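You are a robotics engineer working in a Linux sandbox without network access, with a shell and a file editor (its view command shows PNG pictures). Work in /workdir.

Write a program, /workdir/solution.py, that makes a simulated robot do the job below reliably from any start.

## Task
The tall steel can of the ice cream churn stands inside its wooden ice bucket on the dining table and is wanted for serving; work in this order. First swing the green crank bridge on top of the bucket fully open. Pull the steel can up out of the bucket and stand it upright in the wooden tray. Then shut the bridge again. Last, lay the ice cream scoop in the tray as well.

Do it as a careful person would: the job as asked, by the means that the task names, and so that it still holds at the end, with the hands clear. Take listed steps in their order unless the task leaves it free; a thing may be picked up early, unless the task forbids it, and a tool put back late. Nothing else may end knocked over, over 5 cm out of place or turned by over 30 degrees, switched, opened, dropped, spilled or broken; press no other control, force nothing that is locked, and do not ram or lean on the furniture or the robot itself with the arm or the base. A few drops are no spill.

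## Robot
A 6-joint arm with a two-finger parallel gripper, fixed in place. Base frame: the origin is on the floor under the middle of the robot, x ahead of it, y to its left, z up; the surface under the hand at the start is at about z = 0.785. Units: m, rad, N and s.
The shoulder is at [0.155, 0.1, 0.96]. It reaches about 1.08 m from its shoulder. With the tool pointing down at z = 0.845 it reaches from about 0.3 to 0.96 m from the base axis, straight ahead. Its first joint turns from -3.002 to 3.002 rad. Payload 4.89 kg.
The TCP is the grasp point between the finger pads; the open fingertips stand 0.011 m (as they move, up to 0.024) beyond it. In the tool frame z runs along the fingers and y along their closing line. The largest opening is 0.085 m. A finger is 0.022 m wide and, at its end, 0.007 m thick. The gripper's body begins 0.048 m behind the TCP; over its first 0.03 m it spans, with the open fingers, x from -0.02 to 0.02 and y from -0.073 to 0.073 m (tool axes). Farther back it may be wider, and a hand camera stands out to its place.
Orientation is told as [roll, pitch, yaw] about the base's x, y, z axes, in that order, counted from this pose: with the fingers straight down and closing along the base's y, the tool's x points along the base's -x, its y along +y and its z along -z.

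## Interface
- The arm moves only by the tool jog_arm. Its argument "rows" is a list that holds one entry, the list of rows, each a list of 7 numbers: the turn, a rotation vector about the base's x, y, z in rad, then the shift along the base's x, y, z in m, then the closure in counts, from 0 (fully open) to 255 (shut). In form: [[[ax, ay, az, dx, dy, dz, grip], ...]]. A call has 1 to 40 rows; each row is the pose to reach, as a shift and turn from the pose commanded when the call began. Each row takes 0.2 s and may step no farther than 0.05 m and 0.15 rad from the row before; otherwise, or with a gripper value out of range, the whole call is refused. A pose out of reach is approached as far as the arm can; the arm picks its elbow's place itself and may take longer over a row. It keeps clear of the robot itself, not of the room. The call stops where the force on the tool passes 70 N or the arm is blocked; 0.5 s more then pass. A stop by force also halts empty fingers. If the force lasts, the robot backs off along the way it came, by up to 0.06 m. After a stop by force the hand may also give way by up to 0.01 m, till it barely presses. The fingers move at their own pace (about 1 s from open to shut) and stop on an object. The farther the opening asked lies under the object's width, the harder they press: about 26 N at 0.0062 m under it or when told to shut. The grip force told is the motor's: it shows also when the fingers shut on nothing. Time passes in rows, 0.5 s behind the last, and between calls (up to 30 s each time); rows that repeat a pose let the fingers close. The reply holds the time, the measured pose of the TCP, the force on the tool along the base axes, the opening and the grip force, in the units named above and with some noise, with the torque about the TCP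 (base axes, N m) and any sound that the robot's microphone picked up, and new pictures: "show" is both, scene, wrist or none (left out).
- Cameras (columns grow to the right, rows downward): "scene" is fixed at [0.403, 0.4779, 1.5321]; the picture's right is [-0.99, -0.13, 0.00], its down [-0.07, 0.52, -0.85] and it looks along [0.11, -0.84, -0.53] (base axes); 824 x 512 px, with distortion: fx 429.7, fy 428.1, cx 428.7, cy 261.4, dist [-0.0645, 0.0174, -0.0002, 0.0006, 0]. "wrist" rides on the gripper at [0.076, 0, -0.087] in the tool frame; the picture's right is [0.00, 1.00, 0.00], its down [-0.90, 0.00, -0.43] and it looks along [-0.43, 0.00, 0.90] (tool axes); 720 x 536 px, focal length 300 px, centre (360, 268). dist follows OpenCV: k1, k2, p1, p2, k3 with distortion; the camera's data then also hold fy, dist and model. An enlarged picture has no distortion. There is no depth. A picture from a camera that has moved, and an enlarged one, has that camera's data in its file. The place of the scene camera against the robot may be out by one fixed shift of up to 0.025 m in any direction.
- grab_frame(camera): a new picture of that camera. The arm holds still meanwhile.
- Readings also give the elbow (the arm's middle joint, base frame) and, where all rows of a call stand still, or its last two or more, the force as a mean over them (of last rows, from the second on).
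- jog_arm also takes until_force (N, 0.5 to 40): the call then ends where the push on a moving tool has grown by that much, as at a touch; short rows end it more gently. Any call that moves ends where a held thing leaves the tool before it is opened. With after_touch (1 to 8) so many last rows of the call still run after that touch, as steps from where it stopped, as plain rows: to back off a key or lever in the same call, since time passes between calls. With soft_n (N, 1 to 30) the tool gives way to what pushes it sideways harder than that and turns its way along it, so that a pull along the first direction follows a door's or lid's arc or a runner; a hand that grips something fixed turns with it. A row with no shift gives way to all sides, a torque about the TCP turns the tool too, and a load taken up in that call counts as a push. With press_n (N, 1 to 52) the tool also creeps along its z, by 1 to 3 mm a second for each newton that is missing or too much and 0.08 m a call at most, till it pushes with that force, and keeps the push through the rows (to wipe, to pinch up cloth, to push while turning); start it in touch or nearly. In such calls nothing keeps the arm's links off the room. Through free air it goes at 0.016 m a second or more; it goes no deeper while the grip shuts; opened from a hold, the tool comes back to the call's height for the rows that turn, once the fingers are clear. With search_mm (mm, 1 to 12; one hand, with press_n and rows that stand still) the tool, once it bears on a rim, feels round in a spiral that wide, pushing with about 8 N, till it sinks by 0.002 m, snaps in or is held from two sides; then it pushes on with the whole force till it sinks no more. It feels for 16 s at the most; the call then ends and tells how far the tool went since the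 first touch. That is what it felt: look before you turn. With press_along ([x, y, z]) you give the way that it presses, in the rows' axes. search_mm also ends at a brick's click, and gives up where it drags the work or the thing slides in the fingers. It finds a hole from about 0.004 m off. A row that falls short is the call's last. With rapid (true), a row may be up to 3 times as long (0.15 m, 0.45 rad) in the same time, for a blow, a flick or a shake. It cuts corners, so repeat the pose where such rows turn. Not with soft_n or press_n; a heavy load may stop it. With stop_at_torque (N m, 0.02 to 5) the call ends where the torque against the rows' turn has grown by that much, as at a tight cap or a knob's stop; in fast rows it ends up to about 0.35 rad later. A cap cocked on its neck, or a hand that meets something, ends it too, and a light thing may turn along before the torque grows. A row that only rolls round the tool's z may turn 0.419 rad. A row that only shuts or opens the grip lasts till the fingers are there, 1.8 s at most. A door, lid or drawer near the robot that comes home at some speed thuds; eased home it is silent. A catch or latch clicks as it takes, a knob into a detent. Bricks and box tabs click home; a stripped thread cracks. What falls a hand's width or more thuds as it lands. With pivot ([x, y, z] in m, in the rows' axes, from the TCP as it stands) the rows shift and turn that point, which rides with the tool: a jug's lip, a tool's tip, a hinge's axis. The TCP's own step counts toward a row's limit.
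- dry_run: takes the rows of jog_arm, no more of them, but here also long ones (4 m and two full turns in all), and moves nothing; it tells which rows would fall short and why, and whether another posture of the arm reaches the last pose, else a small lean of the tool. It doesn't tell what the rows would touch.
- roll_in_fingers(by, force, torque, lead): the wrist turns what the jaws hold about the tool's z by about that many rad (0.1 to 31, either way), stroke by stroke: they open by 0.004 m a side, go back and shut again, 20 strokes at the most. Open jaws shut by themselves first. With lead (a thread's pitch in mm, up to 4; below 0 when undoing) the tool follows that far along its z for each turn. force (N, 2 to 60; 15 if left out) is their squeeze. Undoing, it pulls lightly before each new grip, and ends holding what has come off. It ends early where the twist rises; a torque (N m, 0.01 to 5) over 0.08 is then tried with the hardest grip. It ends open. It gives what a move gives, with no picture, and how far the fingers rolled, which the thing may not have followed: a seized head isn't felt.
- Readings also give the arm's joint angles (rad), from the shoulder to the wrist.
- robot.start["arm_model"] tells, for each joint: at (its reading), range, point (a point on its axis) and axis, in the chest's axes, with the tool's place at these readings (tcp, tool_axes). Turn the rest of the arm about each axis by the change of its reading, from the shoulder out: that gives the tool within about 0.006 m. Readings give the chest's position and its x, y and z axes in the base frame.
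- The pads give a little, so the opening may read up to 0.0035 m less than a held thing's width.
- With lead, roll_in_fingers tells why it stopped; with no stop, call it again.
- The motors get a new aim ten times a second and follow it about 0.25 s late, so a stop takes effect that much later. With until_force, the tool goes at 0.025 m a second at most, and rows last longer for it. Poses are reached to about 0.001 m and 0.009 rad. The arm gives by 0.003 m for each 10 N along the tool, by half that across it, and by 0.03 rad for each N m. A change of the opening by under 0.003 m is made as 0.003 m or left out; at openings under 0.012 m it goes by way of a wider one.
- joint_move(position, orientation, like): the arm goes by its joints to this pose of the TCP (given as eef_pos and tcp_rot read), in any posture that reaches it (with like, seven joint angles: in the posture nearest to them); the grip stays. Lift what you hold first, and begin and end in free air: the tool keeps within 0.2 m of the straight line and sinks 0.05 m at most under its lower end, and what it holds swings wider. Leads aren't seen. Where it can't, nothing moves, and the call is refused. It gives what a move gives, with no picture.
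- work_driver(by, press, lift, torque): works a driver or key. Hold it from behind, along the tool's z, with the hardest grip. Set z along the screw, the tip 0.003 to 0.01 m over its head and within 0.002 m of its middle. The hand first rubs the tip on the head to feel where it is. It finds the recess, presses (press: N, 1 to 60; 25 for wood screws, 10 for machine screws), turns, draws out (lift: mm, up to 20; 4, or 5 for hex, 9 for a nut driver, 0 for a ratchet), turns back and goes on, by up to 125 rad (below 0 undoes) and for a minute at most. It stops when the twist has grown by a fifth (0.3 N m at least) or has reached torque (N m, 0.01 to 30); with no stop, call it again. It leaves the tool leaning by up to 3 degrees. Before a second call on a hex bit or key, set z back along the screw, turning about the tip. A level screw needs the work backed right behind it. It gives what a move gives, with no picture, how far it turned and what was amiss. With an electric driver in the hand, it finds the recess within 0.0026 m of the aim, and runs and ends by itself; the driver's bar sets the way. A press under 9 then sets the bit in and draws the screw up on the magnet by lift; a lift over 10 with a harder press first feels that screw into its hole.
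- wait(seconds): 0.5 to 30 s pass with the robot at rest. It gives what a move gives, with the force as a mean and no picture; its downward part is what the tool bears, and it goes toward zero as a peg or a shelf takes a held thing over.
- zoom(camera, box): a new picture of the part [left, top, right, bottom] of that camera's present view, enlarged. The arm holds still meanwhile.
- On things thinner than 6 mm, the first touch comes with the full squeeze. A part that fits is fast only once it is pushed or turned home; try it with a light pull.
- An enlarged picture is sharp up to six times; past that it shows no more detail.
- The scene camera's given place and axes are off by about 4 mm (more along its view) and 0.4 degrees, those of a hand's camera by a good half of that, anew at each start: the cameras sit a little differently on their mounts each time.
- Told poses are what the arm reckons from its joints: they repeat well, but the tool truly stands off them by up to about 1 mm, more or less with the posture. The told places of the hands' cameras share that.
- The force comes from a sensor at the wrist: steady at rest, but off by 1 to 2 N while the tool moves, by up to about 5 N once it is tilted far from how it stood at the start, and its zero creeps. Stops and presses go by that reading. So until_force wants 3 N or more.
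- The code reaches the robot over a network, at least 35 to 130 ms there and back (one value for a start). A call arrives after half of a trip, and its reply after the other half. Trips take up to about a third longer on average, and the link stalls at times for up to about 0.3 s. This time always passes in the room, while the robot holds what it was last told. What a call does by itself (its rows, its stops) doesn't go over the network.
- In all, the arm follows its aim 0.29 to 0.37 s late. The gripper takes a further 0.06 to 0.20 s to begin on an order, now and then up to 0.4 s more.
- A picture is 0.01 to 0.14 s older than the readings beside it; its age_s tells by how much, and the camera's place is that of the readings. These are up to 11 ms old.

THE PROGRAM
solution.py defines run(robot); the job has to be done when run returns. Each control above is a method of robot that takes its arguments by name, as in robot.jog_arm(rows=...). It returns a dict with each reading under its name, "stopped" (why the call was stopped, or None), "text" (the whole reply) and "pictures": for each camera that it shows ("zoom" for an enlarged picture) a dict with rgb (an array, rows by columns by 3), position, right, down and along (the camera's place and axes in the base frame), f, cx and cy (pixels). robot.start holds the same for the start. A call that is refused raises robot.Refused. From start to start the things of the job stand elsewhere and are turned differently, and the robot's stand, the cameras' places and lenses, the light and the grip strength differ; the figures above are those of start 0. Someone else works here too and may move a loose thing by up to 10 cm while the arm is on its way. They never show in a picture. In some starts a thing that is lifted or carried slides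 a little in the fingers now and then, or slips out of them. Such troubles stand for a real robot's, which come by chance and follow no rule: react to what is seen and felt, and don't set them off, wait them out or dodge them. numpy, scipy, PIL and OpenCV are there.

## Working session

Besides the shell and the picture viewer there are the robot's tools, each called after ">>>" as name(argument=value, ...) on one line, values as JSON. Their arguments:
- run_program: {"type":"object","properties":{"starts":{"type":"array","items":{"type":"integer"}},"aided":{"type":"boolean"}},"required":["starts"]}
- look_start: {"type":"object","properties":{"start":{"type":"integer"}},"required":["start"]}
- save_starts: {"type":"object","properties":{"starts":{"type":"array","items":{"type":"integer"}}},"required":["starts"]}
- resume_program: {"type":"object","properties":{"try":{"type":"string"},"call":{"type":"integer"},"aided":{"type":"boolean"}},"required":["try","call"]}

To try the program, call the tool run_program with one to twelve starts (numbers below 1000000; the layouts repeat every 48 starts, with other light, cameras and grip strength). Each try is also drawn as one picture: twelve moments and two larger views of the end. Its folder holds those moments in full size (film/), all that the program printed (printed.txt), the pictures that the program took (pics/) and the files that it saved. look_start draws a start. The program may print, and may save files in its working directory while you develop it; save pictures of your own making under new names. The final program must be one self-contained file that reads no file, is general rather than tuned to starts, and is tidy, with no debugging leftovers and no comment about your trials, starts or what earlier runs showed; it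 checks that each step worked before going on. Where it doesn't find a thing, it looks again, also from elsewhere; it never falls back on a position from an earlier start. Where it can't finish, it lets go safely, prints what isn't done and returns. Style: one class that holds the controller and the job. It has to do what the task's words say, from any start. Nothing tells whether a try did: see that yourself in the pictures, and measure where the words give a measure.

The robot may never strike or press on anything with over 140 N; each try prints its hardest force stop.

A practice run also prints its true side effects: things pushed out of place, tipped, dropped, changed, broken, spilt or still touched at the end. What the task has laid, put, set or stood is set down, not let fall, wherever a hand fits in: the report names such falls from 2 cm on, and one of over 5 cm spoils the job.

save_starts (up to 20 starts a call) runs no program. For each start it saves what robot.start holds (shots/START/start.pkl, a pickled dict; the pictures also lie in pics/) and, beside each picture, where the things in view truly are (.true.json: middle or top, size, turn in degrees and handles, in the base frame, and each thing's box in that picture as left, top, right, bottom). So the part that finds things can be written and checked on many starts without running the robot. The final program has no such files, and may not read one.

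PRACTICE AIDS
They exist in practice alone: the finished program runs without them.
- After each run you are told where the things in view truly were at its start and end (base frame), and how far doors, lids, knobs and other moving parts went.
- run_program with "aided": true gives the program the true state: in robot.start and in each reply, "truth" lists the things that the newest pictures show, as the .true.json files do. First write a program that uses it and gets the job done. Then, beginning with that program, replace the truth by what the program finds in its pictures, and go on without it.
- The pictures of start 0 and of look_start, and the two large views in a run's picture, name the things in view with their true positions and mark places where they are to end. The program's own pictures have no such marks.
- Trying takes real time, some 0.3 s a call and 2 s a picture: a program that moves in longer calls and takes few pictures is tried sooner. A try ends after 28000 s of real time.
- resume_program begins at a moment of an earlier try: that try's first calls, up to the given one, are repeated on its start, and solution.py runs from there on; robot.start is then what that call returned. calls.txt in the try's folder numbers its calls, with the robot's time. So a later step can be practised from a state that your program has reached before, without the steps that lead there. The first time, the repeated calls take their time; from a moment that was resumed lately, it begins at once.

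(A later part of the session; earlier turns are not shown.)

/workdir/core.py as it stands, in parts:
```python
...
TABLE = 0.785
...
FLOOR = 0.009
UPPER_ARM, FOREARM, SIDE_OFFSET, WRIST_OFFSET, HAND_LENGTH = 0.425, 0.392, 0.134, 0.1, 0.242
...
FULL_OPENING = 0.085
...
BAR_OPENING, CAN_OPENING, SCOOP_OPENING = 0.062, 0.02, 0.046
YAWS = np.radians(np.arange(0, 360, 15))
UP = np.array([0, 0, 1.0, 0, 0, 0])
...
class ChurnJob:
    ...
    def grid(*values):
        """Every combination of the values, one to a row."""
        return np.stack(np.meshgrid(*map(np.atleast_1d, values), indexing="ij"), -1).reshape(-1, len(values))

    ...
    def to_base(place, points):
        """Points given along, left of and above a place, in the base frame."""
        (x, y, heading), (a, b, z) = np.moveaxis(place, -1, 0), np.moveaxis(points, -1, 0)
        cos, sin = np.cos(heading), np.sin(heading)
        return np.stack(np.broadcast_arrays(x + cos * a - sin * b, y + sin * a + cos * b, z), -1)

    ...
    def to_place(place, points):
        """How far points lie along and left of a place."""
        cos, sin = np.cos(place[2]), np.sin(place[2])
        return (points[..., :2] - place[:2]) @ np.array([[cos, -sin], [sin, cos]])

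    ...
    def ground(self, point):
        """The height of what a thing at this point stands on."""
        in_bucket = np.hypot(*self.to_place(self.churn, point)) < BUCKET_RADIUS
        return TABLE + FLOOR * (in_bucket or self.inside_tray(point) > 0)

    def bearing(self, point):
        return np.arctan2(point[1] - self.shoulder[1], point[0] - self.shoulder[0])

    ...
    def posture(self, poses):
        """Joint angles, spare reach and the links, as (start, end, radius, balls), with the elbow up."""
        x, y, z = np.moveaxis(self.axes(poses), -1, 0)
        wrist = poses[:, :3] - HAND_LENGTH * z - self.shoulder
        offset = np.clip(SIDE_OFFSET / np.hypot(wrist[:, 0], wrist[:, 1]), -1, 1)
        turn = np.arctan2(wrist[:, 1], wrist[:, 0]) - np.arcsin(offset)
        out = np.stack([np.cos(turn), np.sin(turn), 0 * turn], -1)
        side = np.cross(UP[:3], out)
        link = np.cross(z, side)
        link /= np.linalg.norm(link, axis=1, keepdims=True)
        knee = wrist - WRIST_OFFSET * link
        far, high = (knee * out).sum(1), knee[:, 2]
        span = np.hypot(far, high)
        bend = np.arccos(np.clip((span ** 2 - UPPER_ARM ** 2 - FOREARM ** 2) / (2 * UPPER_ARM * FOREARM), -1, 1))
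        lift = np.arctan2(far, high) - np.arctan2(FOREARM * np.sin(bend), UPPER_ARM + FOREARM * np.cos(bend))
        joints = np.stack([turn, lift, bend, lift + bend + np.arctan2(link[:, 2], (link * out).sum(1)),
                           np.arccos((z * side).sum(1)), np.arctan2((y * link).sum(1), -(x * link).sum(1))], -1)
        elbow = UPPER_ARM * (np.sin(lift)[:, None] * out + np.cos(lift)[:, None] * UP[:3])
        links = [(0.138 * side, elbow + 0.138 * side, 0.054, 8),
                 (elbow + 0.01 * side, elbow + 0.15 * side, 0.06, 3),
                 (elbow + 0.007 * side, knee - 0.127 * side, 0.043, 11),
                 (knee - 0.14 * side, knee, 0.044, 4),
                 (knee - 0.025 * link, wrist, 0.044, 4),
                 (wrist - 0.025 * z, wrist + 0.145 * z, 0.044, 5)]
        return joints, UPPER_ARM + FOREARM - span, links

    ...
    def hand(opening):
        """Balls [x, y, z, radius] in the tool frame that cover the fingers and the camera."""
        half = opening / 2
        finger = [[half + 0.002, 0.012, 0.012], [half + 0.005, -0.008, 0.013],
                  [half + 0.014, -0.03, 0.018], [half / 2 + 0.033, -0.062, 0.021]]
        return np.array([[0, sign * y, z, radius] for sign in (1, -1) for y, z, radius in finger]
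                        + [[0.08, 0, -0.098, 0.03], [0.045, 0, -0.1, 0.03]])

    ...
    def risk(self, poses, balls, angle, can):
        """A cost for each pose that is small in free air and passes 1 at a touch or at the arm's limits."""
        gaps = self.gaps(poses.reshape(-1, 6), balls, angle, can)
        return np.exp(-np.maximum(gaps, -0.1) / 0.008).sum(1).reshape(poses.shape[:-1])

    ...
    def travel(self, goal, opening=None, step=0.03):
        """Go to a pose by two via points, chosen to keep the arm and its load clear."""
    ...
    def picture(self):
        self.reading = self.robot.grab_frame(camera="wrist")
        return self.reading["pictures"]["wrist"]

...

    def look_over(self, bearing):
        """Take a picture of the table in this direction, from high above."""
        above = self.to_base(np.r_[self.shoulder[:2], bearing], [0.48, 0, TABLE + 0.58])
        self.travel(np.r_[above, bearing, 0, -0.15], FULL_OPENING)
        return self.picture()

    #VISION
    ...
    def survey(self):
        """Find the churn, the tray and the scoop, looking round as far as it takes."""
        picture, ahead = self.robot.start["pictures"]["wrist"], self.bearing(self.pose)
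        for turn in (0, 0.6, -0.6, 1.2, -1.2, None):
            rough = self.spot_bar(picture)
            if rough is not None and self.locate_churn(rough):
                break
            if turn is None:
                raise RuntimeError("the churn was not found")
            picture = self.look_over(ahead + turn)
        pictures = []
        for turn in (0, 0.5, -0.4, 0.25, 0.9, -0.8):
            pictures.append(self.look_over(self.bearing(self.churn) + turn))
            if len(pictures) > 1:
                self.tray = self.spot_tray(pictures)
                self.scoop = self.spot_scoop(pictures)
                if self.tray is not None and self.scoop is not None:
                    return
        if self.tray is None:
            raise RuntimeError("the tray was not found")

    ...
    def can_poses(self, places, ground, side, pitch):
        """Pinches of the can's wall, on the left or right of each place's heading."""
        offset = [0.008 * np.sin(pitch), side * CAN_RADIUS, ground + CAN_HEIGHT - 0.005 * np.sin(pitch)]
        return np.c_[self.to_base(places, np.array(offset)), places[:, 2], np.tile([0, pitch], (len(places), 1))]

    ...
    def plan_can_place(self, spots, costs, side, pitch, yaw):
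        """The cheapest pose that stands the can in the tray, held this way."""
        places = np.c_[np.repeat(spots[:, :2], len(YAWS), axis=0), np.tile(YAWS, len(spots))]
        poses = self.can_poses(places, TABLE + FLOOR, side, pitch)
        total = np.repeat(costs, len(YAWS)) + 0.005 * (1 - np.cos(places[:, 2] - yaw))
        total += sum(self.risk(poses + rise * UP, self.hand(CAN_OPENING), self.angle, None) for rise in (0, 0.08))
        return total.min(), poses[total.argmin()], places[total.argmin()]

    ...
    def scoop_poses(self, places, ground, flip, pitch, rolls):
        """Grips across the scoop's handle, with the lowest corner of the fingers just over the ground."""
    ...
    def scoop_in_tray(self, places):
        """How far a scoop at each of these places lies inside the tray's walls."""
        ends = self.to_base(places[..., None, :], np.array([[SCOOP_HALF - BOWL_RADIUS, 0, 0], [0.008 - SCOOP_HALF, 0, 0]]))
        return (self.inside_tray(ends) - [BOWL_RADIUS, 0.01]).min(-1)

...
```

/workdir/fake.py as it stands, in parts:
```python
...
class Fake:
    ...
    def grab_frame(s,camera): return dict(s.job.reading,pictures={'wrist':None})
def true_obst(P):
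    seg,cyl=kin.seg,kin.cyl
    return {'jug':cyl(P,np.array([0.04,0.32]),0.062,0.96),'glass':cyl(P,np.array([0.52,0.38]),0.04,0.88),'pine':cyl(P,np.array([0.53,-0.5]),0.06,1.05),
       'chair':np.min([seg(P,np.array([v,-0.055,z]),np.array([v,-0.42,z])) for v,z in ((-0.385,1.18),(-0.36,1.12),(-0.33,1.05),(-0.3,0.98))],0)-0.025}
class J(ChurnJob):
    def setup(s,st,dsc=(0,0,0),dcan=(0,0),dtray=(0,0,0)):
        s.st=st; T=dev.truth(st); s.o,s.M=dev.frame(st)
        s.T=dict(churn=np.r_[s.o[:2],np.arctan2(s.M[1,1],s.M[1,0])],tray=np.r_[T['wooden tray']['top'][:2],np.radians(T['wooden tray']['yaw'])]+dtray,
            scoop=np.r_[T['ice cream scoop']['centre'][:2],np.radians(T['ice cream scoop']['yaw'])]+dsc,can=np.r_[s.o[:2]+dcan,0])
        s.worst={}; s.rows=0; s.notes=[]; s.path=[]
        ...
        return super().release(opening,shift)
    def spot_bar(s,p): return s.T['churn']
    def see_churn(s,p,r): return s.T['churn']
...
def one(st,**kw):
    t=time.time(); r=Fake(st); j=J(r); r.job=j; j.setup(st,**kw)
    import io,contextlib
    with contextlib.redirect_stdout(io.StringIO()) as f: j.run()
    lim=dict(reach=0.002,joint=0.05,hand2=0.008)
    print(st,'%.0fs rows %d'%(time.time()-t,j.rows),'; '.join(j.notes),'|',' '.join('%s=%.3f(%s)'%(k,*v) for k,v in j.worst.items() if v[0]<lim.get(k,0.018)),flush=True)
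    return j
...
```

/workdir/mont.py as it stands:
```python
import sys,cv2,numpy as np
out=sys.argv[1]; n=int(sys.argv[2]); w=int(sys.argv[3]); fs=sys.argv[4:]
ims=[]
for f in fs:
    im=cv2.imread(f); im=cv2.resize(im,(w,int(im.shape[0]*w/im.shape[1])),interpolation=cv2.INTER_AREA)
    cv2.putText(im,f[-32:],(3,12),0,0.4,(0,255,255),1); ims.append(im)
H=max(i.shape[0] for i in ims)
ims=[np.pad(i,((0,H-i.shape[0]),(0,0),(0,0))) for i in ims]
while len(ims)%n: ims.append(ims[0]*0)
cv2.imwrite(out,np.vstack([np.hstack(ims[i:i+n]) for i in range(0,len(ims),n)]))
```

```bash
cd /workdir; cat > fake2.py <<'EOF'
from fake import *
import fake
class K(J):
    def gaps(s,poses,balls,angle,can):
        g=super().gaps(poses,balls,angle,can)
        q,spare,links=s.posture(poses)
        pts=np.concatenate([s.shoulder+np.linspace(a,b,c,axis=1) for a,b,_,c in links[:3]],1)
        rad=np.concatenate([np.full(c,r) for _,_,r,c in links[:3]])
        d=true_obst((pts-s.o)@s.M.T)['chair']-rad
        g[:,:22]=np.minimum(g[:,:22],d)
        return g
    def plan_can(s,spots,costs):
        print('costs\n',costs.reshape(7,4),'\n',((spots-s.o)@s.M.T)[[0,3,-4,-1],:2],file=sys.stderr)
        for side in (1,-1):
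          for pitch in np.radians([0,15,30,40]):
            poses = s.can_poses(s.grid(*s.can[:2], YAWS), s.ground(s.can), side, pitch)
            total = sum(s.risk(poses + rise * UP, s.hand(CAN_OPENING), s.angle, None) for rise in (0, 0.23))
            print(side,round(np.degrees(pitch)),'pick %.2f'%total.min(),np.array([s.plan_can_place(spots[i:i+1],costs[i:i+1]*0,side,pitch,0)[0] for i in range(0,28)]).clip(0,9.9).round(1).reshape(7,4).T.tolist(),file=sys.stderr)
        return super().plan_can(spots,costs)
fake.J=K
for st in map(int,sys.argv[1:]): one(st)
EOF
python fake2.py 11 34 40
```

```text
11 7s rows 505 can@[ 0.358 -0.146] pitch 40; scoop@[ 0.264 -0.2  ] 90 flip 0 rp [ 0. 15.] pickroll 0 | arm=0.006(feel/carry) hand=0.010(travel/look_at/locate_scoop) hand2=0.003(feel/take_can)
34 6s rows 526 can@[ 0.325 -0.145] pitch 30; scoop@[ 0.313 -0.259] 345 flip 1 rp [-7. 15.] pickroll -7 | chair=0.000(travel/carry/serve_scoop) arm=0.000(travel/carry/serve_scoop) hand=0.015(travel/look_at/locate_scoop)
40 4s rows 240 can@[ 0.392 -0.145] pitch 40; FAILED run/serve_can/locate_can/look_at/travel | arm=0.009(feel/take_can) hand2=0.003(feel/take_can)costs
 [[ 1.268  1.267  1.266  1.266]
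 [ 1.378  1.248  1.222  1.267]
 [ 1.43   1.493  1.383  1.294]
 [ 2.394  3.076  2.665  2.121]
 [ 5.421  9.443  7.178  2.705]
 [ 5.616 13.685  4.925  2.269]
 [ 4.086  9.556  3.252  2.024]] 
 [[ 0.46  -0.145]
 [ 0.46  -0.255]
 [ 0.26  -0.145]
 [ 0.26  -0.255]]
1 0 pick 0.13 [[9.9, 9.9, 9.9, 9.9, 9.9, 9.9, 9.9], [9.9, 9.9, 9.9, 9.9, 9.9, 9.9, 9.9], [9.9, 9.9, 9.9, 9.9, 9.9, 9.9, 9.9], [9.9, 9.9, 9.9, 9.9, 9.9, 9.9, 9.9]]
1 15 pick 0.17 [[9.9, 9.9, 9.9, 9.9, 9.9, 2.7, 1.5], [9.9, 9.9, 9.9, 9.9, 9.9, 9.9, 9.9], [9.9, 9.9, 9.9, 9.9, 9.9, 9.9, 9.9], [9.9, 9.9, 9.9, 9.9, 9.9, 9.9, 9.9]]
1 30 pick 0.41 [[9.9, 9.9, 9.9, 1.1, 0.2, 0.2, 0.1], [9.9, 9.9, 9.9, 9.9, 3.9, 1.6, 1.6], [9.9, 9.9, 9.9, 9.9, 9.9, 9.9, 9.9], [9.9, 9.9, 9.9, 9.9, 9.9, 9.9, 9.9]]
1 40 pick 1.16 [[9.9, 9.9, 2.0, 0.1, 0.1, 0.0, 0.0], [9.9, 9.9, 9.9, 2.9, 0.4, 0.5, 0.1], [9.9, 9.9, 9.9, 9.9, 8.2, 3.0, 3.1], [9.9, 9.9, 9.9, 9.9, 9.9, 9.9, 9.9]]
-1 0 pick 0.13 [[9.9, 9.9, 9.9, 9.9, 9.9, 9.9, 9.9], [9.9, 9.9, 9.9, 9.9, 9.9, 9.9, 9.9], [9.9, 9.9, 9.9, 9.9, 9.9, 9.9, 9.9], [9.9, 9.9, 9.9, 9.9, 9.9, 9.9, 9.9]]
-1 15 pick 0.17 [[9.9, 9.9, 9.9, 9.9, 9.9, 8.2, 4.5], [9.9, 9.9, 9.9, 9.9, 9.9, 9.9, 9.9], [9.9, 9.9, 9.9, 9.9, 9.9, 9.9, 9.9], [9.9, 9.9, 9.9, 9.9, 9.9, 9.9, 9.9]]
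-1 30 pick 0.41 [[9.9, 9.9, 9.9, 2.6, 0.5, 0.2, 0.2], [9.9, 9.9, 9.9, 9.9, 9.9, 3.7, 2.6], [9.9, 9.9, 9.9, 9.9, 9.9, 9.9, 9.9], [9.9, 9.9, 9.9, 9.9, 9.9, 9.9, 9.9]]
-1 40 pick 1.16 [[9.9, 9.9, 1.3, 0.3, 0.2, 0.1, 0.1], [9.9, 9.9, 9.9, 2.9, 0.8, 0.8, 0.4], [9.9, 9.9, 9.9, 9.9, 9.9, 9.3, 7.7], [9.9, 9.9, 9.9, 9.9, 9.9, 9.9, 9.9]]
costs
 [[ 1.322  1.268  1.208  1.198]
 [ 1.381  1.32   1.213  1.204]
 [ 1.491  1.401  1.373  1.242]
 [ 1.727  2.357  2.178  1.36 ]
 [ 2.096  4.867  3.828  1.949]
 [ 2.48   8.172  6.955  2.884]
 [ 2.74  10.108  5.098  2.255]] 
 [[ 0.461 -0.144]
 [ 0.461 -0.254]
 [ 0.261 -0.144]
 [ 0.261 -0.254]]
1 0 pick 0.13 [[9.9, 9.9, 9.9, 9.9, 9.9, 9.9, 2.7], [9.9, 9.9, 9.9, 9.9, 9.9, 9.9, 9.9], [9.9, 9.9, 9.9, 9.9, 9.9, 9.9, 9.9], [9.9, 9.9, 9.9, 9.9, 9.9, 9.9, 9.9]]
1 15 pick 0.17 [[9.9, 9.9, 9.9, 9.9, 9.9, 1.2, 0.4], [9.9, 9.9, 9.9, 9.9, 9.9, 9.9, 4.0], [9.9, 9.9, 9.9, 9.9, 9.9, 9.9, 9.9], [9.9, 9.9, 9.9, 9.9, 9.9, 9.9, 9.9]]
1 30 pick 0.41 [[9.9, 9.9, 9.9, 0.9, 0.1, 0.0, 0.0], [9.9, 9.9, 9.9, 9.7, 2.4, 0.5, 0.2], [9.9, 9.9, 9.9, 9.9, 9.9, 9.9, 3.4], [9.9, 9.9, 9.9, 9.9, 9.9, 9.9, 9.9]]
1 40 pick 1.16 [[9.9, 7.4, 0.2, 0.1, 0.0, 0.0, 0.0], [9.9, 9.9, 2.4, 0.2, 0.1, 0.1, 0.0], [9.9, 9.9, 9.9, 4.2, 0.8, 1.1, 0.3], [9.9, 9.9, 9.9, 9.9, 9.9, 9.9, 6.5]]
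-1 0 pick 0.13 [[9.9, 9.9, 9.9, 9.9, 9.9, 9.9, 2.7], [9.9, 9.9, 9.9, 9.9, 9.9, 9.9, 9.9], [9.9, 9.9, 9.9, 9.9, 9.9, 9.9, 9.9], [9.9, 9.9, 9.9, 9.9, 9.9, 9.9, 9.9]]
-1 15 pick 0.17 [[9.9, 9.9, 9.9, 9.9, 9.9, 1.4, 0.5], [9.9, 9.9, 9.9, 9.9, 9.9, 9.9, 9.9], [9.9, 9.9, 9.9, 9.9, 9.9, 9.9, 9.9], [9.9, 9.9, 9.9, 9.9, 9.9, 9.9, 9.9]]
-1 30 pick 0.41 [[9.9, 9.9, 9.9, 1.2, 0.2, 0.1, 0.0], [9.9, 9.9, 9.9, 9.9, 1.3, 0.6, 0.5], [9.9, 9.9, 9.9, 9.9, 9.9, 9.9, 9.6], [9.9, 9.9, 9.9, 9.9, 9.9, 9.9, 9.9]]
-1 40 pick 1.16 [[9.9, 9.9, 0.9, 0.4, 0.1, 0.1, 0.0], [9.9, 9.9, 7.4, 1.4, 0.3, 0.1, 0.1], [9.9, 9.9, 9.9, 9.9, 5.1, 1.1, 0.5], [9.9, 9.9, 9.9, 9.9, 9.9, 9.9, 9.9]]
costs
 [[ 2.79   2.79   2.79   2.79 ]
 [ 2.791  2.743  2.744  2.791]
 [ 2.845  2.836  2.862  2.829]
 [ 4.213  5.301  5.116  3.609]
 [ 5.622  9.351  9.483  5.02 ]
 [ 6.5   16.031  9.868  4.968]
 [ 6.081 11.326  7.555  4.325]] 
 [[ 0.461 -0.144]
 [ 0.461 -0.254]
 [ 0.261 -0.144]
 [ 0.261 -0.254]]
1 0 pick 0.13 [[9.9, 9.9, 9.9, 9.9, 9.9, 9.9, 2.7], [9.9, 9.9, 9.9, 9.9, 9.9, 9.9, 9.9], [9.9, 9.9, 9.9, 9.9, 9.9, 9.9, 9.9], [9.9, 9.9, 9.9, 9.9, 9.9, 9.9, 9.9]]
1 15 pick 0.17 [[9.9, 9.9, 9.9, 9.9, 9.9, 1.2, 0.4], [9.9, 9.9, 9.9, 9.9, 9.9, 9.9, 4.1], [9.9, 9.9, 9.9, 9.9, 9.9, 9.9, 9.9], [9.9, 9.9, 9.9, 9.9, 9.9, 9.9, 9.9]]
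1 30 pick 0.41 [[9.9, 9.9, 9.9, 0.9, 0.1, 0.0, 0.0], [9.9, 9.9, 9.9, 9.8, 2.4, 0.5, 0.2], [9.9, 9.9, 9.9, 9.9, 9.9, 9.9, 3.4], [9.9, 9.9, 9.9, 9.9, 9.9, 9.9, 9.9]]
1 40 pick 1.16 [[9.9, 7.4, 0.2, 0.1, 0.0, 0.0, 0.0], [9.9, 9.9, 2.4, 0.2, 0.1, 0.1, 0.0], [9.9, 9.9, 9.9, 4.2, 0.8, 1.1, 0.3], [9.9, 9.9, 9.9, 9.9, 9.9, 9.9, 6.5]]
-1 0 pick 0.13 [[9.9, 9.9, 9.9, 9.9, 9.9, 9.9, 2.8], [9.9, 9.9, 9.9, 9.9, 9.9, 9.9, 9.9], [9.9, 9.9, 9.9, 9.9, 9.9, 9.9, 9.9], [9.9, 9.9, 9.9, 9.9, 9.9, 9.9, 9.9]]
-1 15 pick 0.17 [[9.9, 9.9, 9.9, 9.9, 9.9, 1.4, 0.5], [9.9, 9.9, 9.9, 9.9, 9.9, 9.9, 9.9], [9.9, 9.9, 9.9, 9.9, 9.9, 9.9, 9.9], [9.9, 9.9, 9.9, 9.9, 9.9, 9.9, 9.9]]
-1 30 pick 0.41 [[9.9, 9.9, 9.9, 1.2, 0.2, 0.1, 0.0], [9.9, 9.9, 9.9, 9.9, 1.4, 0.6, 0.5], [9.9, 9.9, 9.9, 9.9, 9.9, 9.9, 9.6], [9.9, 9.9, 9.9, 9.9, 9.9, 9.9, 9.9]]
-1 40 pick 1.16 [[9.9, 9.9, 1.0, 0.4, 0.1, 0.1, 0.0], [9.9, 9.9, 7.4, 1.4, 0.3, 0.1, 0.1], [9.9, 9.9, 9.9, 9.9, 5.1, 1.1, 0.5], [9.9, 9.9, 9.9, 9.9, 9.9, 9.9, 9.9]]
```

```bash
cd /workdir; python mont.py m1.png 2 800 shots/11/pics/000_scene.png shots/11/pics/000_wrist.png shots/34/pics/000_scene.png shots/34/pics/000_wrist.png
```

```text
(no output)
```

View /workdir/m1.png

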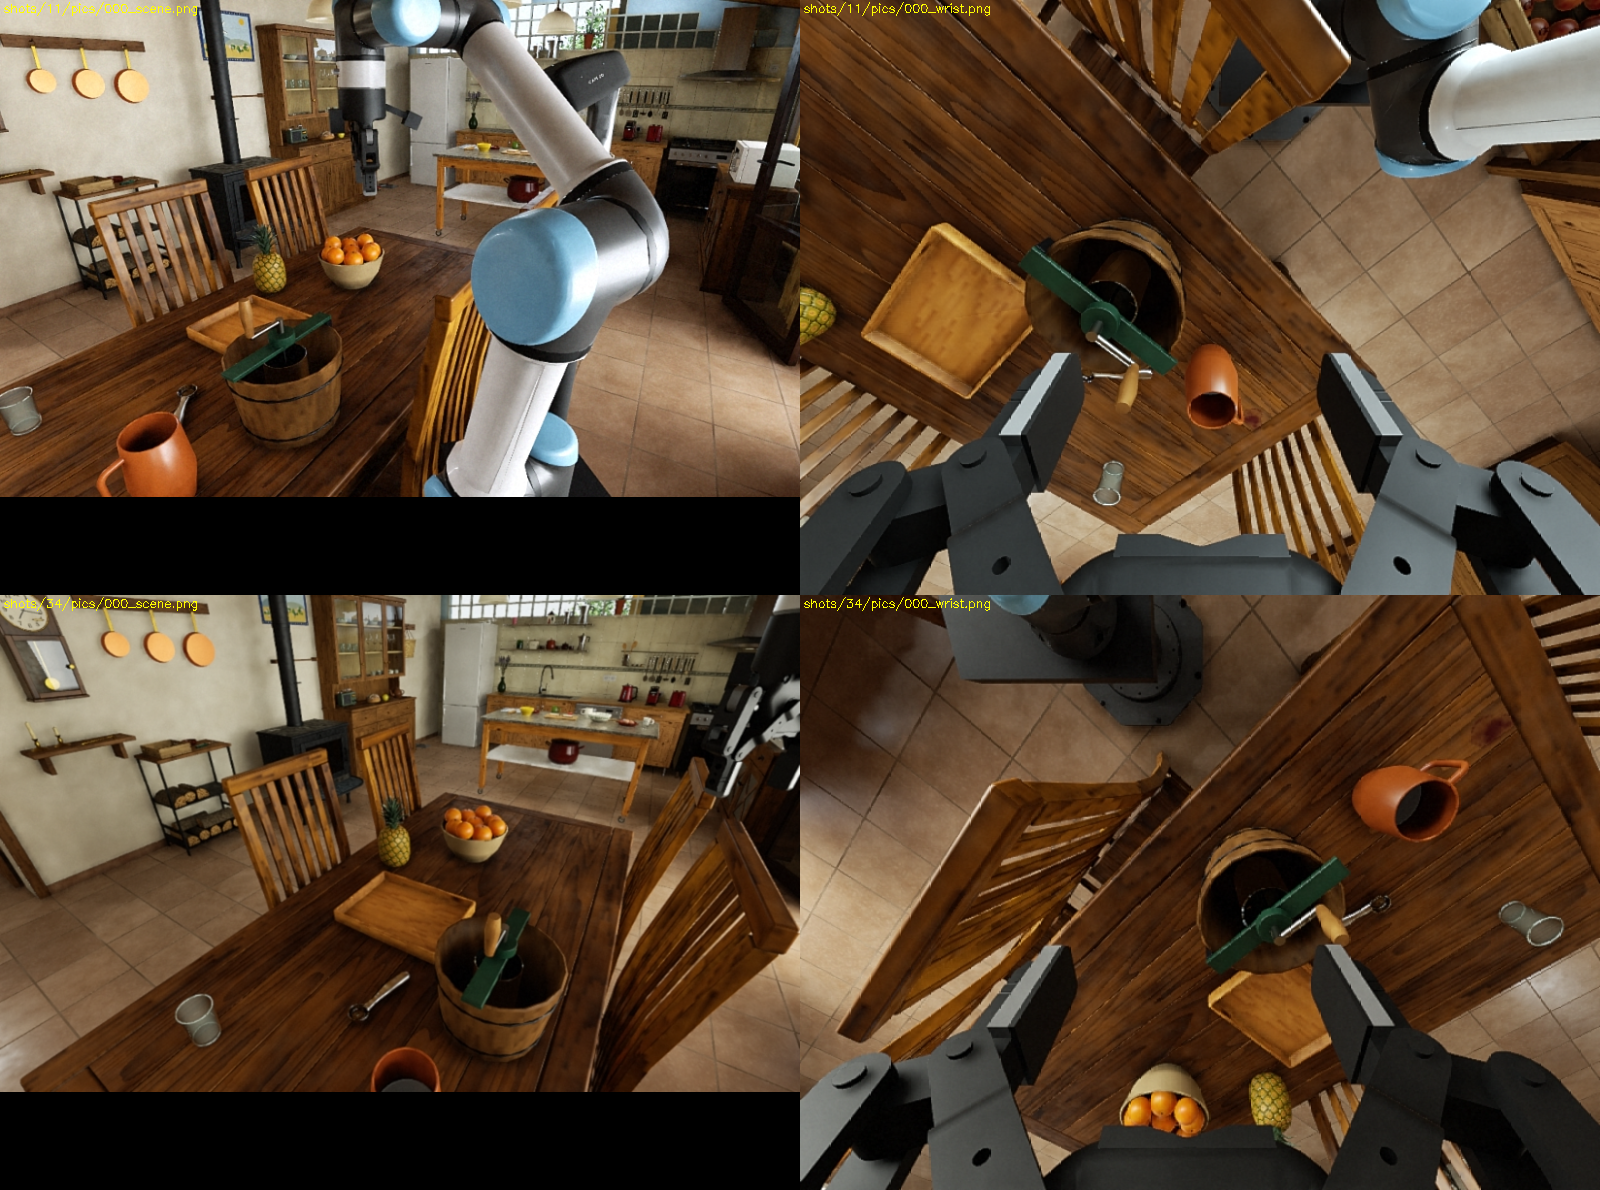

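```bash
cd /workdir; python - <<'EOF'
s=open('core.py').read()
old=s[s.index("        links = [(0.138"):s.index("        return joints, UPPER_ARM")]
new='''        links = [(0.138 * side, elbow + 0.138 * side, 0.051, 8),
                 (elbow + 0.02 * side, elbow + 0.147 * side, 0.056, 3),
                 (elbow + 0.007 * side, knee - 0.127 * side, 0.04, 11),
                 (knee - 0.145 * side, knee, 0.041, 4),
                 (knee - 0.015 * link, wrist, 0.041, 4),
                 (wrist - 0.02 * z, wrist + 0.145 * z, 0.042, 5)]
'''
open('core.py','w').write(s.replace(old,new))
EOF
cat > feas4.py <<'EOF'
from fake import *
for st in (11,34):
    r=Fake(st); j=J(r); r.job=j; j.setup(st); j.churn=j.T['churn']; j.tray=j.T['tray']
    print('layout',st)
    for pitch in (-20,0,15,30,45,60):
        spots=j.grid(np.linspace(-0.14,0.14,15),np.linspace(-0.09,0.09,13),YAWS)
        places=np.c_[j.to_base(j.tray,spots)[:,:2],spots[:,2]+j.tray[2]]
        places=places[j.scoop_in_tray(places)>0.008]
        for flip in (0,1):
            rolls=np.radians([-14,0,14])
            poses=j.scoop_poses(places,TABLE+FLOOR,flip,np.radians(pitch),rolls); pl=np.repeat(places,3,0)
            g=j.gaps(poses,j.hand(0.04),0,None)
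            q,spare,links=j.posture(poses)
            pts=np.concatenate([j.shoulder+np.linspace(a,b,c,axis=1) for a,b,_,c in links[:3]],1)
            rad=np.concatenate([np.full(c,r) for _,_,r,c in links[:3]])
            ch=(true_obst((pts-j.o)@j.M.T)['chair']-rad).min(1)
            arm=g[:,:35].min(1); hand=g[:,35:45].min(1); lim=g[:,45:].min(1)
            m=np.minimum(np.minimum(ch,arm),np.minimum(hand+0.015,lim+0.015))
            i=m.argmax()
            print(pitch,flip,'best %.3f'%m[i],'n>0.02',(m>0.02).sum(),'chair %.3f arm %.3f(%d) hand %.3f lim %.3f'%(ch[i],arm[i],g[i,:35].argmin(),hand[i],lim[i]),'centre',(j.M@(np.r_[pl[i,:2],0]-j.o))[:2],'tcp',(j.M@(poses[i,:3]-j.o))[:2],'dir %.0f roll %.0f'%(np.degrees(pl[i,2]-j.churn[2]+np.pi/2)%360,np.degrees(poses[i,4])),'elbow',j.M@(pts[i,8]-j.o))
EOF
python feas4.py
```

```text
layout 11
-20 0 best 0.034 n>0.02 50 chair 0.057 arm 0.034(3) hand 0.027 lim 0.087 centre [ 0.26 -0.2 ] tcp [ 0.256 -0.164] dir 285 roll -14 elbow [-0.208 -0.074  1.14 ]
-20 1 best 0.035 n>0.02 61 chair 0.054 arm 0.035(3) hand 0.033 lim 0.098 centre [ 0.28 -0.17] tcp [ 0.262 -0.181] dir 45 roll 14 elbow [-0.211 -0.08   1.145]
0 0 best 0.038 n>0.02 302 chair 0.039 arm 0.038(3) hand 0.029 lim 0.120 centre [ 0.28 -0.17] tcp [ 0.26 -0.15] dir 315 roll 0 elbow [-0.229 -0.107  1.166]
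0 1 best 0.038 n>0.02 276 chair 0.039 arm 0.038(3) hand 0.029 lim 0.094 centre [ 0.28 -0.17] tcp [ 0.26 -0.15] dir 315 roll 0 elbow [-0.229 -0.107  1.166]
15 0 best 0.037 n>0.02 125 chair 0.043 arm 0.037(3) hand 0.030 lim 0.121 centre [ 0.28 -0.2 ] tcp [ 0.261 -0.212] dir 45 roll -14 elbow [-0.223 -0.099  1.159]
15 1 best 0.036 n>0.02 169 chair 0.052 arm 0.037(26) hand 0.021 lim 0.126 centre [ 0.26  -0.215] tcp [ 0.247 -0.184] dir 300 roll 14 elbow [-0.223 -0.086  1.165]
30 0 best 0.029 n>0.02 6 chair 0.048 arm 0.031(3) hand 0.014 lim 0.068 centre [ 0.24 -0.2 ] tcp [ 0.245 -0.216] dir 90 roll 14 elbow [-0.201 -0.086  1.119]
30 1 best 0.026 n>0.02 4 chair 0.057 arm 0.026(17) hand 0.032 lim 0.065 centre [ 0.26  -0.215] tcp [ 0.269 -0.18 ] dir 255 roll 0 elbow [-0.196 -0.072  1.114]
45 0 best 0.011 n>0.02 0 chair 0.025 arm 0.011(19) hand 0.033 lim 0.087 centre [ 0.42 -0.17] tcp [ 0.427 -0.163] dir 195 roll 14 elbow [-0.195 -0.128  1.073]
45 1 best 0.010 n>0.02 0 chair 0.023 arm 0.010(20) hand 0.040 lim 0.037 centre [ 0.42 -0.26] tcp [ 0.375 -0.243] dir 345 roll 14 elbow [-0.207 -0.125  1.108]
60 0 best 0.010 n>0.02 0 chair 0.028 arm 0.010(16) hand 0.027 lim 0.023 centre [ 0.4   -0.155] tcp [ 0.398 -0.159] dir 165 roll -14 elbow [-0.197 -0.121  1.083]
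60 1 best 0.008 n>0.02 0 chair 0.017 arm 0.008(22) hand 0.042 lim 0.045 centre [ 0.42 -0.26] tcp [ 0.366 -0.241] dir 345 roll 14 elbow [-0.204 -0.135  1.093]
layout 34
-20 0 best 0.033 n>0.02 66 chair 0.033 arm 0.033(26) hand 0.030 lim 0.091 centre [ 0.321 -0.139] tcp [ 0.287 -0.154] dir 15 roll 14 elbow [-0.247 -0.076  1.137]
-20 1 best 0.031 n>0.02 35 chair 0.037 arm 0.031(3) hand 0.033 lim 0.072 centre [ 0.281 -0.169] tcp [ 0.297 -0.153] dir 225 roll 0 elbow [-0.237 -0.07   1.122]
0 0 best 0.034 n>0.02 186 chair 0.039 arm 0.034(3) hand 0.038 lim 0.096 centre [ 0.301 -0.184] tcp [ 0.283 -0.162] dir 300 roll 14 elbow [-0.243 -0.06   1.144]
0 1 best 0.034 n>0.02 180 chair 0.039 arm 0.034(3) hand 0.038 lim 0.096 centre [ 0.301 -0.184] tcp [ 0.283 -0.162] dir 300 roll -14 elbow [-0.243 -0.06   1.144]
15 0 best 0.031 n>0.02 77 chair 0.032 arm 0.031(3) hand 0.025 lim 0.061 centre [ 0.281 -0.184] tcp [ 0.27  -0.164] dir 285 roll 14 elbow [-0.243 -0.081  1.122]
15 1 best 0.035 n>0.02 169 chair 0.036 arm 0.035(26) hand 0.029 lim 0.095 centre [ 0.321 -0.139] tcp [ 0.287 -0.144] dir 0 roll -14 elbow [-0.246 -0.064  1.147]
30 0 best 0.022 n>0.02 2 chair 0.022 arm 0.022(26) hand 0.027 lim 0.085 centre [ 0.281 -0.199] tcp [ 0.28  -0.183] dir 255 roll 14 elbow [-0.257 -0.102  1.127]
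30 1 best 0.021 n>0.02 2 chair 0.021 arm 0.022(26) hand 0.057 lim 0.071 centre [ 0.321 -0.154] tcp [ 0.288 -0.179] dir 30 roll -14 elbow [-0.252 -0.101  1.116]
45 0 best 0.012 n>0.02 0 chair 0.017 arm 0.012(26) hand 0.028 lim 0.111 centre [ 0.301 -0.184] tcp [ 0.301 -0.175] dir 240 roll 14 elbow [-0.261 -0.113  1.12 ]
45 1 best 0.012 n>0.02 0 chair 0.013 arm 0.012(26) hand 0.029 lim 0.110 centre [ 0.321 -0.169] tcp [ 0.292 -0.198] dir 45 roll 0 elbow [-0.266 -0.12   1.119]
60 0 best 0.009 n>0.02 0 chair 0.035 arm 0.009(22) hand 0.018 lim 0.044 centre [ 0.381 -0.154] tcp [ 0.391 -0.154] dir 180 roll 0 elbow [-0.215 -0.07   1.06 ]
60 1 best 0.009 n>0.02 0 chair 0.033 arm 0.009(22) hand 0.042 lim 0.061 centre [ 0.421 -0.259] tcp [ 0.367 -0.241] dir 345 roll 14 elbow [-0.217 -0.074  1.062]
```

```bash
cd /workdir; python - <<'EOF'
s=open('fake2.py').read()
a=s.index("    def plan_can"); b=s.index("fake.J=K")
s=s[:a]+'''    def plan_can_place(s,*a):
        r=super().plan_can_place(*a); s.last=r; return r
    def feel(s,poses,force=5):
        import inspect
        who=[f.function for f in inspect.stack()[1:3]]
        if who[0]!='swing_bridge':
            p=poses+(0.012*UP if force==4 else 0)
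            g=s.gaps(p[None],s.hand(s.opening or (0.02 if 'can' in who[1] else 0.046)),s.angle,s.can if 'scoop' in who[1] else None)[0]
            print('   ',who,[(int(i),round(float(g[i]),3)) for i in np.argsort(g)[:5]],file=sys.stderr)
        return super().feel(poses,force)
'''+s[b:]
open('fake2.py','w').write(s)
EOF
python fake2.py 11 34 40 41 2>&1
```

```text
    ['take_can', 'serve_can'] [(42, 0.003), (34, 0.011), (41, 0.02), (33, 0.031), (40, 0.037)]
    ['carry', 'serve_can'] [(17, 0.009), (18, 0.016), (16, 0.016), (15, 0.026), (3, 0.033)]
    ['take_scoop', 'serve_scoop'] [(18, 0.011), (17, 0.012), (43, 0.024), (42, 0.024), (38, 0.025)]
    ['carry', 'serve_scoop'] [(37, 0.022), (36, 0.028), (35, 0.032), (4, 0.033), (5, 0.034)]
11 6s rows 492 can@[ 0.394 -0.143] pitch 40; scoop@[ 0.264 -0.2  ] 90 flip 0 rp [ 0. 15.] pickroll 0 | arm=0.009(set_fingers/release) hand=0.016(travel/carry/serve_scoop) hand2=-0.012(feel/feel)
    ['take_can', 'serve_can'] [(38, 0.01), (37, 0.022), (34, 0.027), (36, 0.038), (35, 0.042)]
    ['carry', 'serve_can'] [(19, 0.027), (20, 0.032), (18, 0.04), (22, 0.043), (3, 0.045)]
    ['take_scoop', 'serve_scoop'] [(32, 0.015), (33, 0.016), (38, 0.016), (31, 0.02), (18, 0.025)]
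    ['carry', 'serve_scoop'] [(42, 0.015), (37, 0.019), (41, 0.019), (26, 0.026), (36, 0.026)]
34 6s rows 521 can@[ 0.325 -0.145] pitch 30; scoop@[ 0.313 -0.259] 345 flip 1 rp [-7. 15.] pickroll -7 | chair=0.007(travel/carry/serve_scoop) arm=0.007(travel/carry/serve_scoop) hand=0.015(travel/look_at/locate_scoop) hand2=-0.012(feel/feel)
    ['take_can', 'serve_can'] [(38, 0.003), (34, 0.011), (37, 0.02), (33, 0.031), (36, 0.037)]
    ['carry', 'serve_can'] [(18, 0.029), (3, 0.034), (19, 0.034), (17, 0.041), (4, 0.046)]
    ['take_scoop', 'serve_scoop'] [(17, 0.011), (16, 0.012), (32, 0.015), (42, 0.016), (43, 0.016)]
    ['carry', 'serve_scoop'] [(41, 0.018), (18, 0.022), (40, 0.023), (39, 0.026), (17, 0.028)]
40 6s rows 586 can@[ 0.392 -0.145] pitch 40; scoop@[ 0.264 -0.201] 75 flip 1 rp [  3. -20.] pickroll 14 | arm=0.003(travel/look_at/locate_can) hand=0.016(travel/carry/serve_scoop) hand2=-0.012(feel/feel)
    ['take_can', 'serve_can'] [(38, 0.003), (34, 0.011), (37, 0.02), (33, 0.031), (36, 0.037)]
    ['carry', 'serve_can'] [(18, 0.028), (19, 0.033), (3, 0.034), (17, 0.04), (4, 0.047)]
    ['take_scoop', 'serve_scoop'] [(17, 0.007), (16, 0.013), (42, 0.017), (18, 0.019), (31, 0.02)]
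    ['carry', 'serve_scoop'] [(41, 0.021), (40, 0.032), (42, 0.033), (8, 0.033), (3, 0.034)]
41 5s rows 583 can@[ 0.392 -0.146] pitch 40; scoop@[ 0.264 -0.2  ] 255 flip 0 rp [ 7. 15.] pickroll 7 | arm=0.003(travel/look_at/locate_can) hand=0.017(travel/take_scoop/serve_scoop) hand2=-0.012(feel/feel)
```

```bash
cd /workdir; python - <<'EOF'
s=open('core.py').read()
s=s.replace('''    def look_over(self, bearing):
        """Take a picture of the table in this direction, from high above."""
        above = self.to_base(np.r_[self.shoulder[:2], bearing], [0.48, 0, TABLE + 0.58])
        self.travel(np.r_[above, bearing, 0, -0.15], FULL_OPENING)
        return self.picture()
''','''    def look_over(self, bearing, pitch=-0.15):
        """Take a picture in this direction from high above: outward, or with more pitch toward the robot's foot."""
        above = self.to_base(np.r_[self.shoulder[:2], bearing], [0.45 - 0.2 * pitch, 0, TABLE + 0.6 + 0.1 * pitch])
        self.travel(np.r_[above, bearing, 0, pitch], FULL_OPENING)
        return self.picture()

    def scan(self, picture):
        """Take two more pictures beside this one, and note what stands about as obstacles."""
        pictures, start = [picture], self.pose
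        for shift in ([0, 0.05, 0], [-0.05, 0, 0]):
            self.move(start + np.r_[self.to_base(np.array([0, 0, start[3]]), shift), 0, 0, 0])
            pictures.append(self.picture())
        self.note_obstacles(pictures)
''')
s=s.replace('''        pictures = []
        for turn in (0, 0.5, -0.4, 0.25, 0.9, -0.8):
            pictures.append(self.look_over(self.bearing(self.churn) + turn))
            if len(pictures) > 1:
                self.tray = self.spot_tray(pictures)
                self.scoop = self.spot_scoop(pictures)
                if self.tray is not None and self.scoop is not None:
                    return
''','''        self.scan(self.look_over(self.bearing(self.churn), pitch=0.5))
        pictures = [self.look_over(self.bearing(self.churn))]
        self.scan(pictures[0])
        for turn in (0.5, -0.4, 0.25, 0.9, -0.8):
            pictures.append(self.look_over(self.bearing(self.churn) + turn))
            self.tray = self.spot_tray(pictures)
            self.scoop = self.spot_scoop(pictures)
            if self.tray is not None and self.scoop is not None:
                return
''')
open('core.py','w').write(s)
EOF
cat > tail_aided.py <<'EOF'


import inspect, pickle
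np.set_printoptions(precision=3, suppress=True, linewidth=200)


class Aided(ChurnJob):
    def __init__(s, robot):
        super().__init__(robot); s.T = {}; s.log = []; s.keep(robot.start); s.seen = {}
        s.first = dict(s.T)
    def keep(s, r):
        for t in r.get('truth', []):
            if t['name'] != 'wooden tray' or 'top' in t: s.T[t['name']] = t
    def tr(s, n):
        t = s.T.get(n)
        if t is None: return None
        if n == 'churn bridge':
            h = np.arctan2(t['axis'][0], -t['axis'][1])
            return np.r_[t['pivot'][0] + 0.14 * np.cos(h), t['pivot'][1] + 0.14 * np.sin(h), h]
        return np.r_[t.get('centre', t.get('top'))[:2], np.radians(t['yaw'])]
    def picture(s):
        p = super().picture(); s.keep(s.reading)
        who = [f.function for f in inspect.stack()[1:4]]
        s.log.append(dict(who=who, pos=p['position'], pose=s.pose, opening=s.opening, width=s.reading['gripper_width'], load=s.load, T=dict(s.T), time=s.reading['time_s'],
                          churn=s.churn, angle=s.angle, can=s.can, tray=s.tray, scoop=s.scoop))
        pickle.dump(s.log, open('log.pkl', 'wb'))
        for n in ('churn bridge', 'churn can', 'wooden tray', 'ice cream scoop'):
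            v = s.tr(n)
            if v is not None:
                if n in s.seen and np.hypot(*(v - s.seen[n])[:2]) > 0.004 and not len(s.load): print('  moved', n, v - s.seen[n], who[:2], s.reading['time_s'], s.T[n].get('tilt'))
                s.seen[n] = v
        return p
    def move(s, poses, *a, **k):
        ok = super().move(poses, *a, **k)
        if not ok: print('  stop', [f.function for f in inspect.stack()[1:4]], s.reading['time_s'], 'err', s.pose[:3] - np.atleast_2d(poses)[-1][:3], s.reading['contact_force'], s.reading['gripper_width'], (s.reading['stopped'] or s.reading['text'])[:70])
        return ok
    def gaps(s, poses, balls, angle, can):
        g = super().gaps(poses, balls, angle, can)
        if s.churn is None: return g
        q, spare, links = s.posture(poses)
        pts = np.concatenate([s.shoulder + np.linspace(a, b, c, axis=1) for a, b, _, c in links[:3]], 1)
        rad = np.concatenate([np.full(c, r) for _, _, r, c in links[:3]])
        o = s.home; l = s.to_place(o, pts); du = np.maximum(l[..., 0] + 0.055, 0)
        d = np.min([np.sqrt(du ** 2 + (-l[..., 1] - v) ** 2 + (pts[..., 2] - z) ** 2) for v, z in ((-0.385, 1.18), (-0.36, 1.12), (-0.33, 1.05))], 0) - 0.025
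        g[:, :22] = np.minimum(g[:, :22], d - rad)
        return g
    def note_obstacles(s, p): pass
    def spot_bar(s, p): return s.tr('churn bridge')
    def see_churn(s, p, r): s.home = s.tr('churn bridge'); return s.home
    def spot_tray(s, p): return s.tr('wooden tray')
    def spot_scoop(s, p): return s.tr('ice cream scoop')
    def see_bridge(s, p, free_angle):
        s.churn = s.tr('churn bridge'); s.angle = np.radians(s.T['churn bridge']['now']); return True
    def see_can(s, p, *a): return s.tr('churn can') if s.T['churn can']['tilt'] < 10 else None
    def see_scoop(s, p, *a): return s.tr('ice cream scoop')
    def see_tray(s, p): s.tray = s.tr('wooden tray'); return True


def run(robot):
    j = Aided(robot); j.run(); print('time', j.reading['time_s'])
EOF
python - <<'EOF'
s=open('/workdir/fake.py').read()
s=s.replace("    def spot_bar","    def note_obstacles(s,p): pass\n    def spot_bar")
open('/workdir/fake.py','w').write(s)
EOF
python fake2.py 0 11 12 2>&1 | grep -v "^  "; cat core.py tail_aided.py > solution.py
```

```text
0 7s rows 529 can@[ 0.425 -0.182] pitch 15; scoop@[ 0.288 -0.2  ] 300 flip 1 rp [0. 0.] pickroll 0 | reach=-0.002(scan/survey) hand2=-0.012(feel/feel)
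11 6s rows 517 can@[ 0.394 -0.143] pitch 40; scoop@[ 0.264 -0.2  ] 90 flip 0 rp [ 0. 15.] pickroll 0 | reach=-0.002(scan/survey) arm=0.009(set_fingers/release) hand=0.016(travel/carry/serve_scoop) hand2=-0.012(feel/feel)
12 6s rows 530 can@[ 0.392 -0.146] pitch 15; scoop@[ 0.263 -0.201] 255 flip 0 rp [11. 15.] pickroll 0 | reach=-0.002(scan/survey) arm=0.016(feel/feel) hand=0.013(travel/carry/serve_scoop) hand2=-0.012(feel/feel)
```

>>> run_program(starts=[11,36], aided=true)

```text
start 11: the program crashed; ended at 4 s after 2 calls; force stops 0; side effects: none; picture: runs/010_start11/film.png
truly, at the start (base frame, m): churn bridge middle [0.482, -0.409, 0.998], turned to -0.0 degrees (shut 0.0, open 105.0); churn can middle [0.481, -0.41, 0.876], turned 135.0 degrees; wooden tray top [0.594, -0.806, 0.794], turned 135.0 degrees; ice cream scoop middle [0.752, -0.465, 0.798], turned -92.0 degrees; churn crank middle [0.52, -0.371, 1.076], turned to 0.0 degrees (shut 0.0, open 360.0)
truly, at the end (base frame, m): churn bridge middle [0.482, -0.409, 0.998], turned to -0.0 degrees (shut 0.0, open 105.0); churn can middle [0.481, -0.41, 0.876], turned 135.0 degrees; wooden tray top [0.594, -0.806, 0.794], turned 135.0 degrees; ice cream scoop middle [0.752, -0.465, 0.798], turned -92.0 degrees; churn crank middle [0.52, -0.371, 1.076], turned to 0.0 degrees (shut 0.0, open 360.0); churn dasher middle [0.481, -0.41, 0.867], turned to 0.0 degrees (shut 0.0, open 360.0); ice cream churn middle [0.477, -0.414, 0.885], turned 135.0 degrees
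truly, parts that move: churn bridge turns from 0 (shut) to 105 (open) degrees: -0 at the start, -0 to -0 on the way, -0 at the end; churn crank turns from 0 (shut) to 360 (open) degrees: 0 at the start, 0 to 0 on the way, 0 at the end; churn dasher turns from 0 (shut) to 360 (open) degrees: 0 at the start, 0 to 0 on the way, 0 at the end
Traceback (most recent call last):
  File "solution.py", line 703, in run
    j = Aided(robot); j.run(); print('time', j.reading['time_s'])
                      ~~~~~^^
  File "solution.py", line 632, in run
    self.survey()
    ~~~~~~~~~~~^^
  File "solution.py", line 281, in survey
    if rough is not None and self.locate_churn(rough):
                             ~~~~~~~~~~~~~~~~~^^^^^^^
  File "solution.py", line 302, in locate_churn
    picture = self.look_at(np.r_[rough[:2], HINGE_Z], distance, yaws, (0.1, -0.1))
  File "solution.py", line 256, in look_at
    return self.picture()
           ~~~~~~~~~~~~^^
  File "solution.py", line 667, in picture
    s.log.append(dict(who=who, pos=p['position'], pose=s.pose, opening=s.opening, width=s.reading['gripper_width'], load=s.load, T=dict(s.T), time=s.reading['time_s'],
                                                                                        ~~~~~~~~~^^^^^^^^^^^^^^^^^
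KeyError: 'gripper_width'

start 36: the program crashed; ended at 5 s after 2 calls; force stops 0; side effects: none; picture: runs/010_start36/film.png
truly, at the start (base frame, m): churn bridge middle [0.43, -0.299, 0.998], turned to -0.0 degrees (shut 0.0, open 105.0); churn can middle [0.43, -0.3, 0.876], turned 180.0 degrees; wooden tray top [0.79, -0.5, 0.794], turned 180.0 degrees; ice cream scoop middle [0.588, -0.017, 0.798], turned 89.0 degrees
truly, at the end (base frame, m): churn bridge middle [0.43, -0.299, 0.998], turned to -0.0 degrees (shut 0.0, open 105.0); churn can middle [0.43, -0.3, 0.876], turned 180.0 degrees; wooden tray top [0.79, -0.5, 0.794], turned 180.0 degrees; ice cream scoop middle [0.588, -0.017, 0.798], turned 89.0 degrees; churn crank middle [0.43, -0.244, 1.076], turned to 0.0 degrees (shut 0.0, open 360.0); churn dasher middle [0.43, -0.3, 0.867], turned to 0.0 degrees (shut 0.0, open 360.0); ice cream churn middle [0.43, -0.306, 0.885], turned 180.0 degrees
truly, parts that move: churn bridge turns from 0 (shut) to 105 (open) degrees: -0 at the start, -0 to -0 on the way, -0 at the end; churn crank turns from 0 (shut) to 360 (open) degrees: 0 at the start, 0 to 0 on the way, 0 at the end; churn dasher turns from 0 (shut) to 360 (open) degrees: 0 at the start, 0 to 0 on the way, 0 at the end
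Traceback (most recent call last):
  File "solution.py", line 703, in run
    j = Aided(robot); j.run(); print('time', j.reading['time_s'])
                      ~~~~~^^
  File "solution.py", line 632, in run
    self.survey()
    ~~~~~~~~~~~^^
  File "solution.py", line 281, in survey
    if rough is not None and self.locate_churn(rough):
                             ~~~~~~~~~~~~~~~~~^^^^^^^
  File "solution.py", line 302, in locate_churn
    picture = self.look_at(np.r_[rough[:2], HINGE_Z], distance, yaws, (0.1, -0.1))
  File "solution.py", line 256, in look_at
    return self.picture()
           ~~~~~~~~~~~~^^
  File "solution.py", line 667, in picture
    s.log.append(dict(who=who, pos=p['position'], pose=s.pose, opening=s.opening, width=s.reading['gripper_width'], load=s.load, T=dict(s.T), time=s.reading['time_s'],
                                                                                        ~~~~~~~~~^^^^^^^^^^^^^^^^^
KeyError: 'gripper_width'
```

```bash
cd /workdir; python - <<'EOF'
s=open('core.py').read()
s=s.replace('''        self.reading = self.robot.grab_frame(camera="wrist")
''','''        self.move(self.pose, settle=0, show="wrist")
''')
s=s.replace("[0.45 - 0.2 * pitch, 0, TABLE + 0.6 + 0.1 * pitch]","[0.45 - 0.22 * pitch, 0, TABLE + 0.59 + 0.06 * pitch]")
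open('core.py','w').write(s)
s=open('fake.py').read()
s=s.replace("    def spot_bar","    def picture(s): return None\n    def spot_bar")
open('fake.py','w').write(s)
EOF
python fake2.py 0 2>&1 | grep -v "^  "; cat core.py tail_aided.py > solution.py
```

```text
0 7s rows 529 can@[ 0.425 -0.182] pitch 15; scoop@[ 0.288 -0.2  ] 300 flip 1 rp [0. 0.] pickroll 0 | hand2=-0.012(feel/feel)
```

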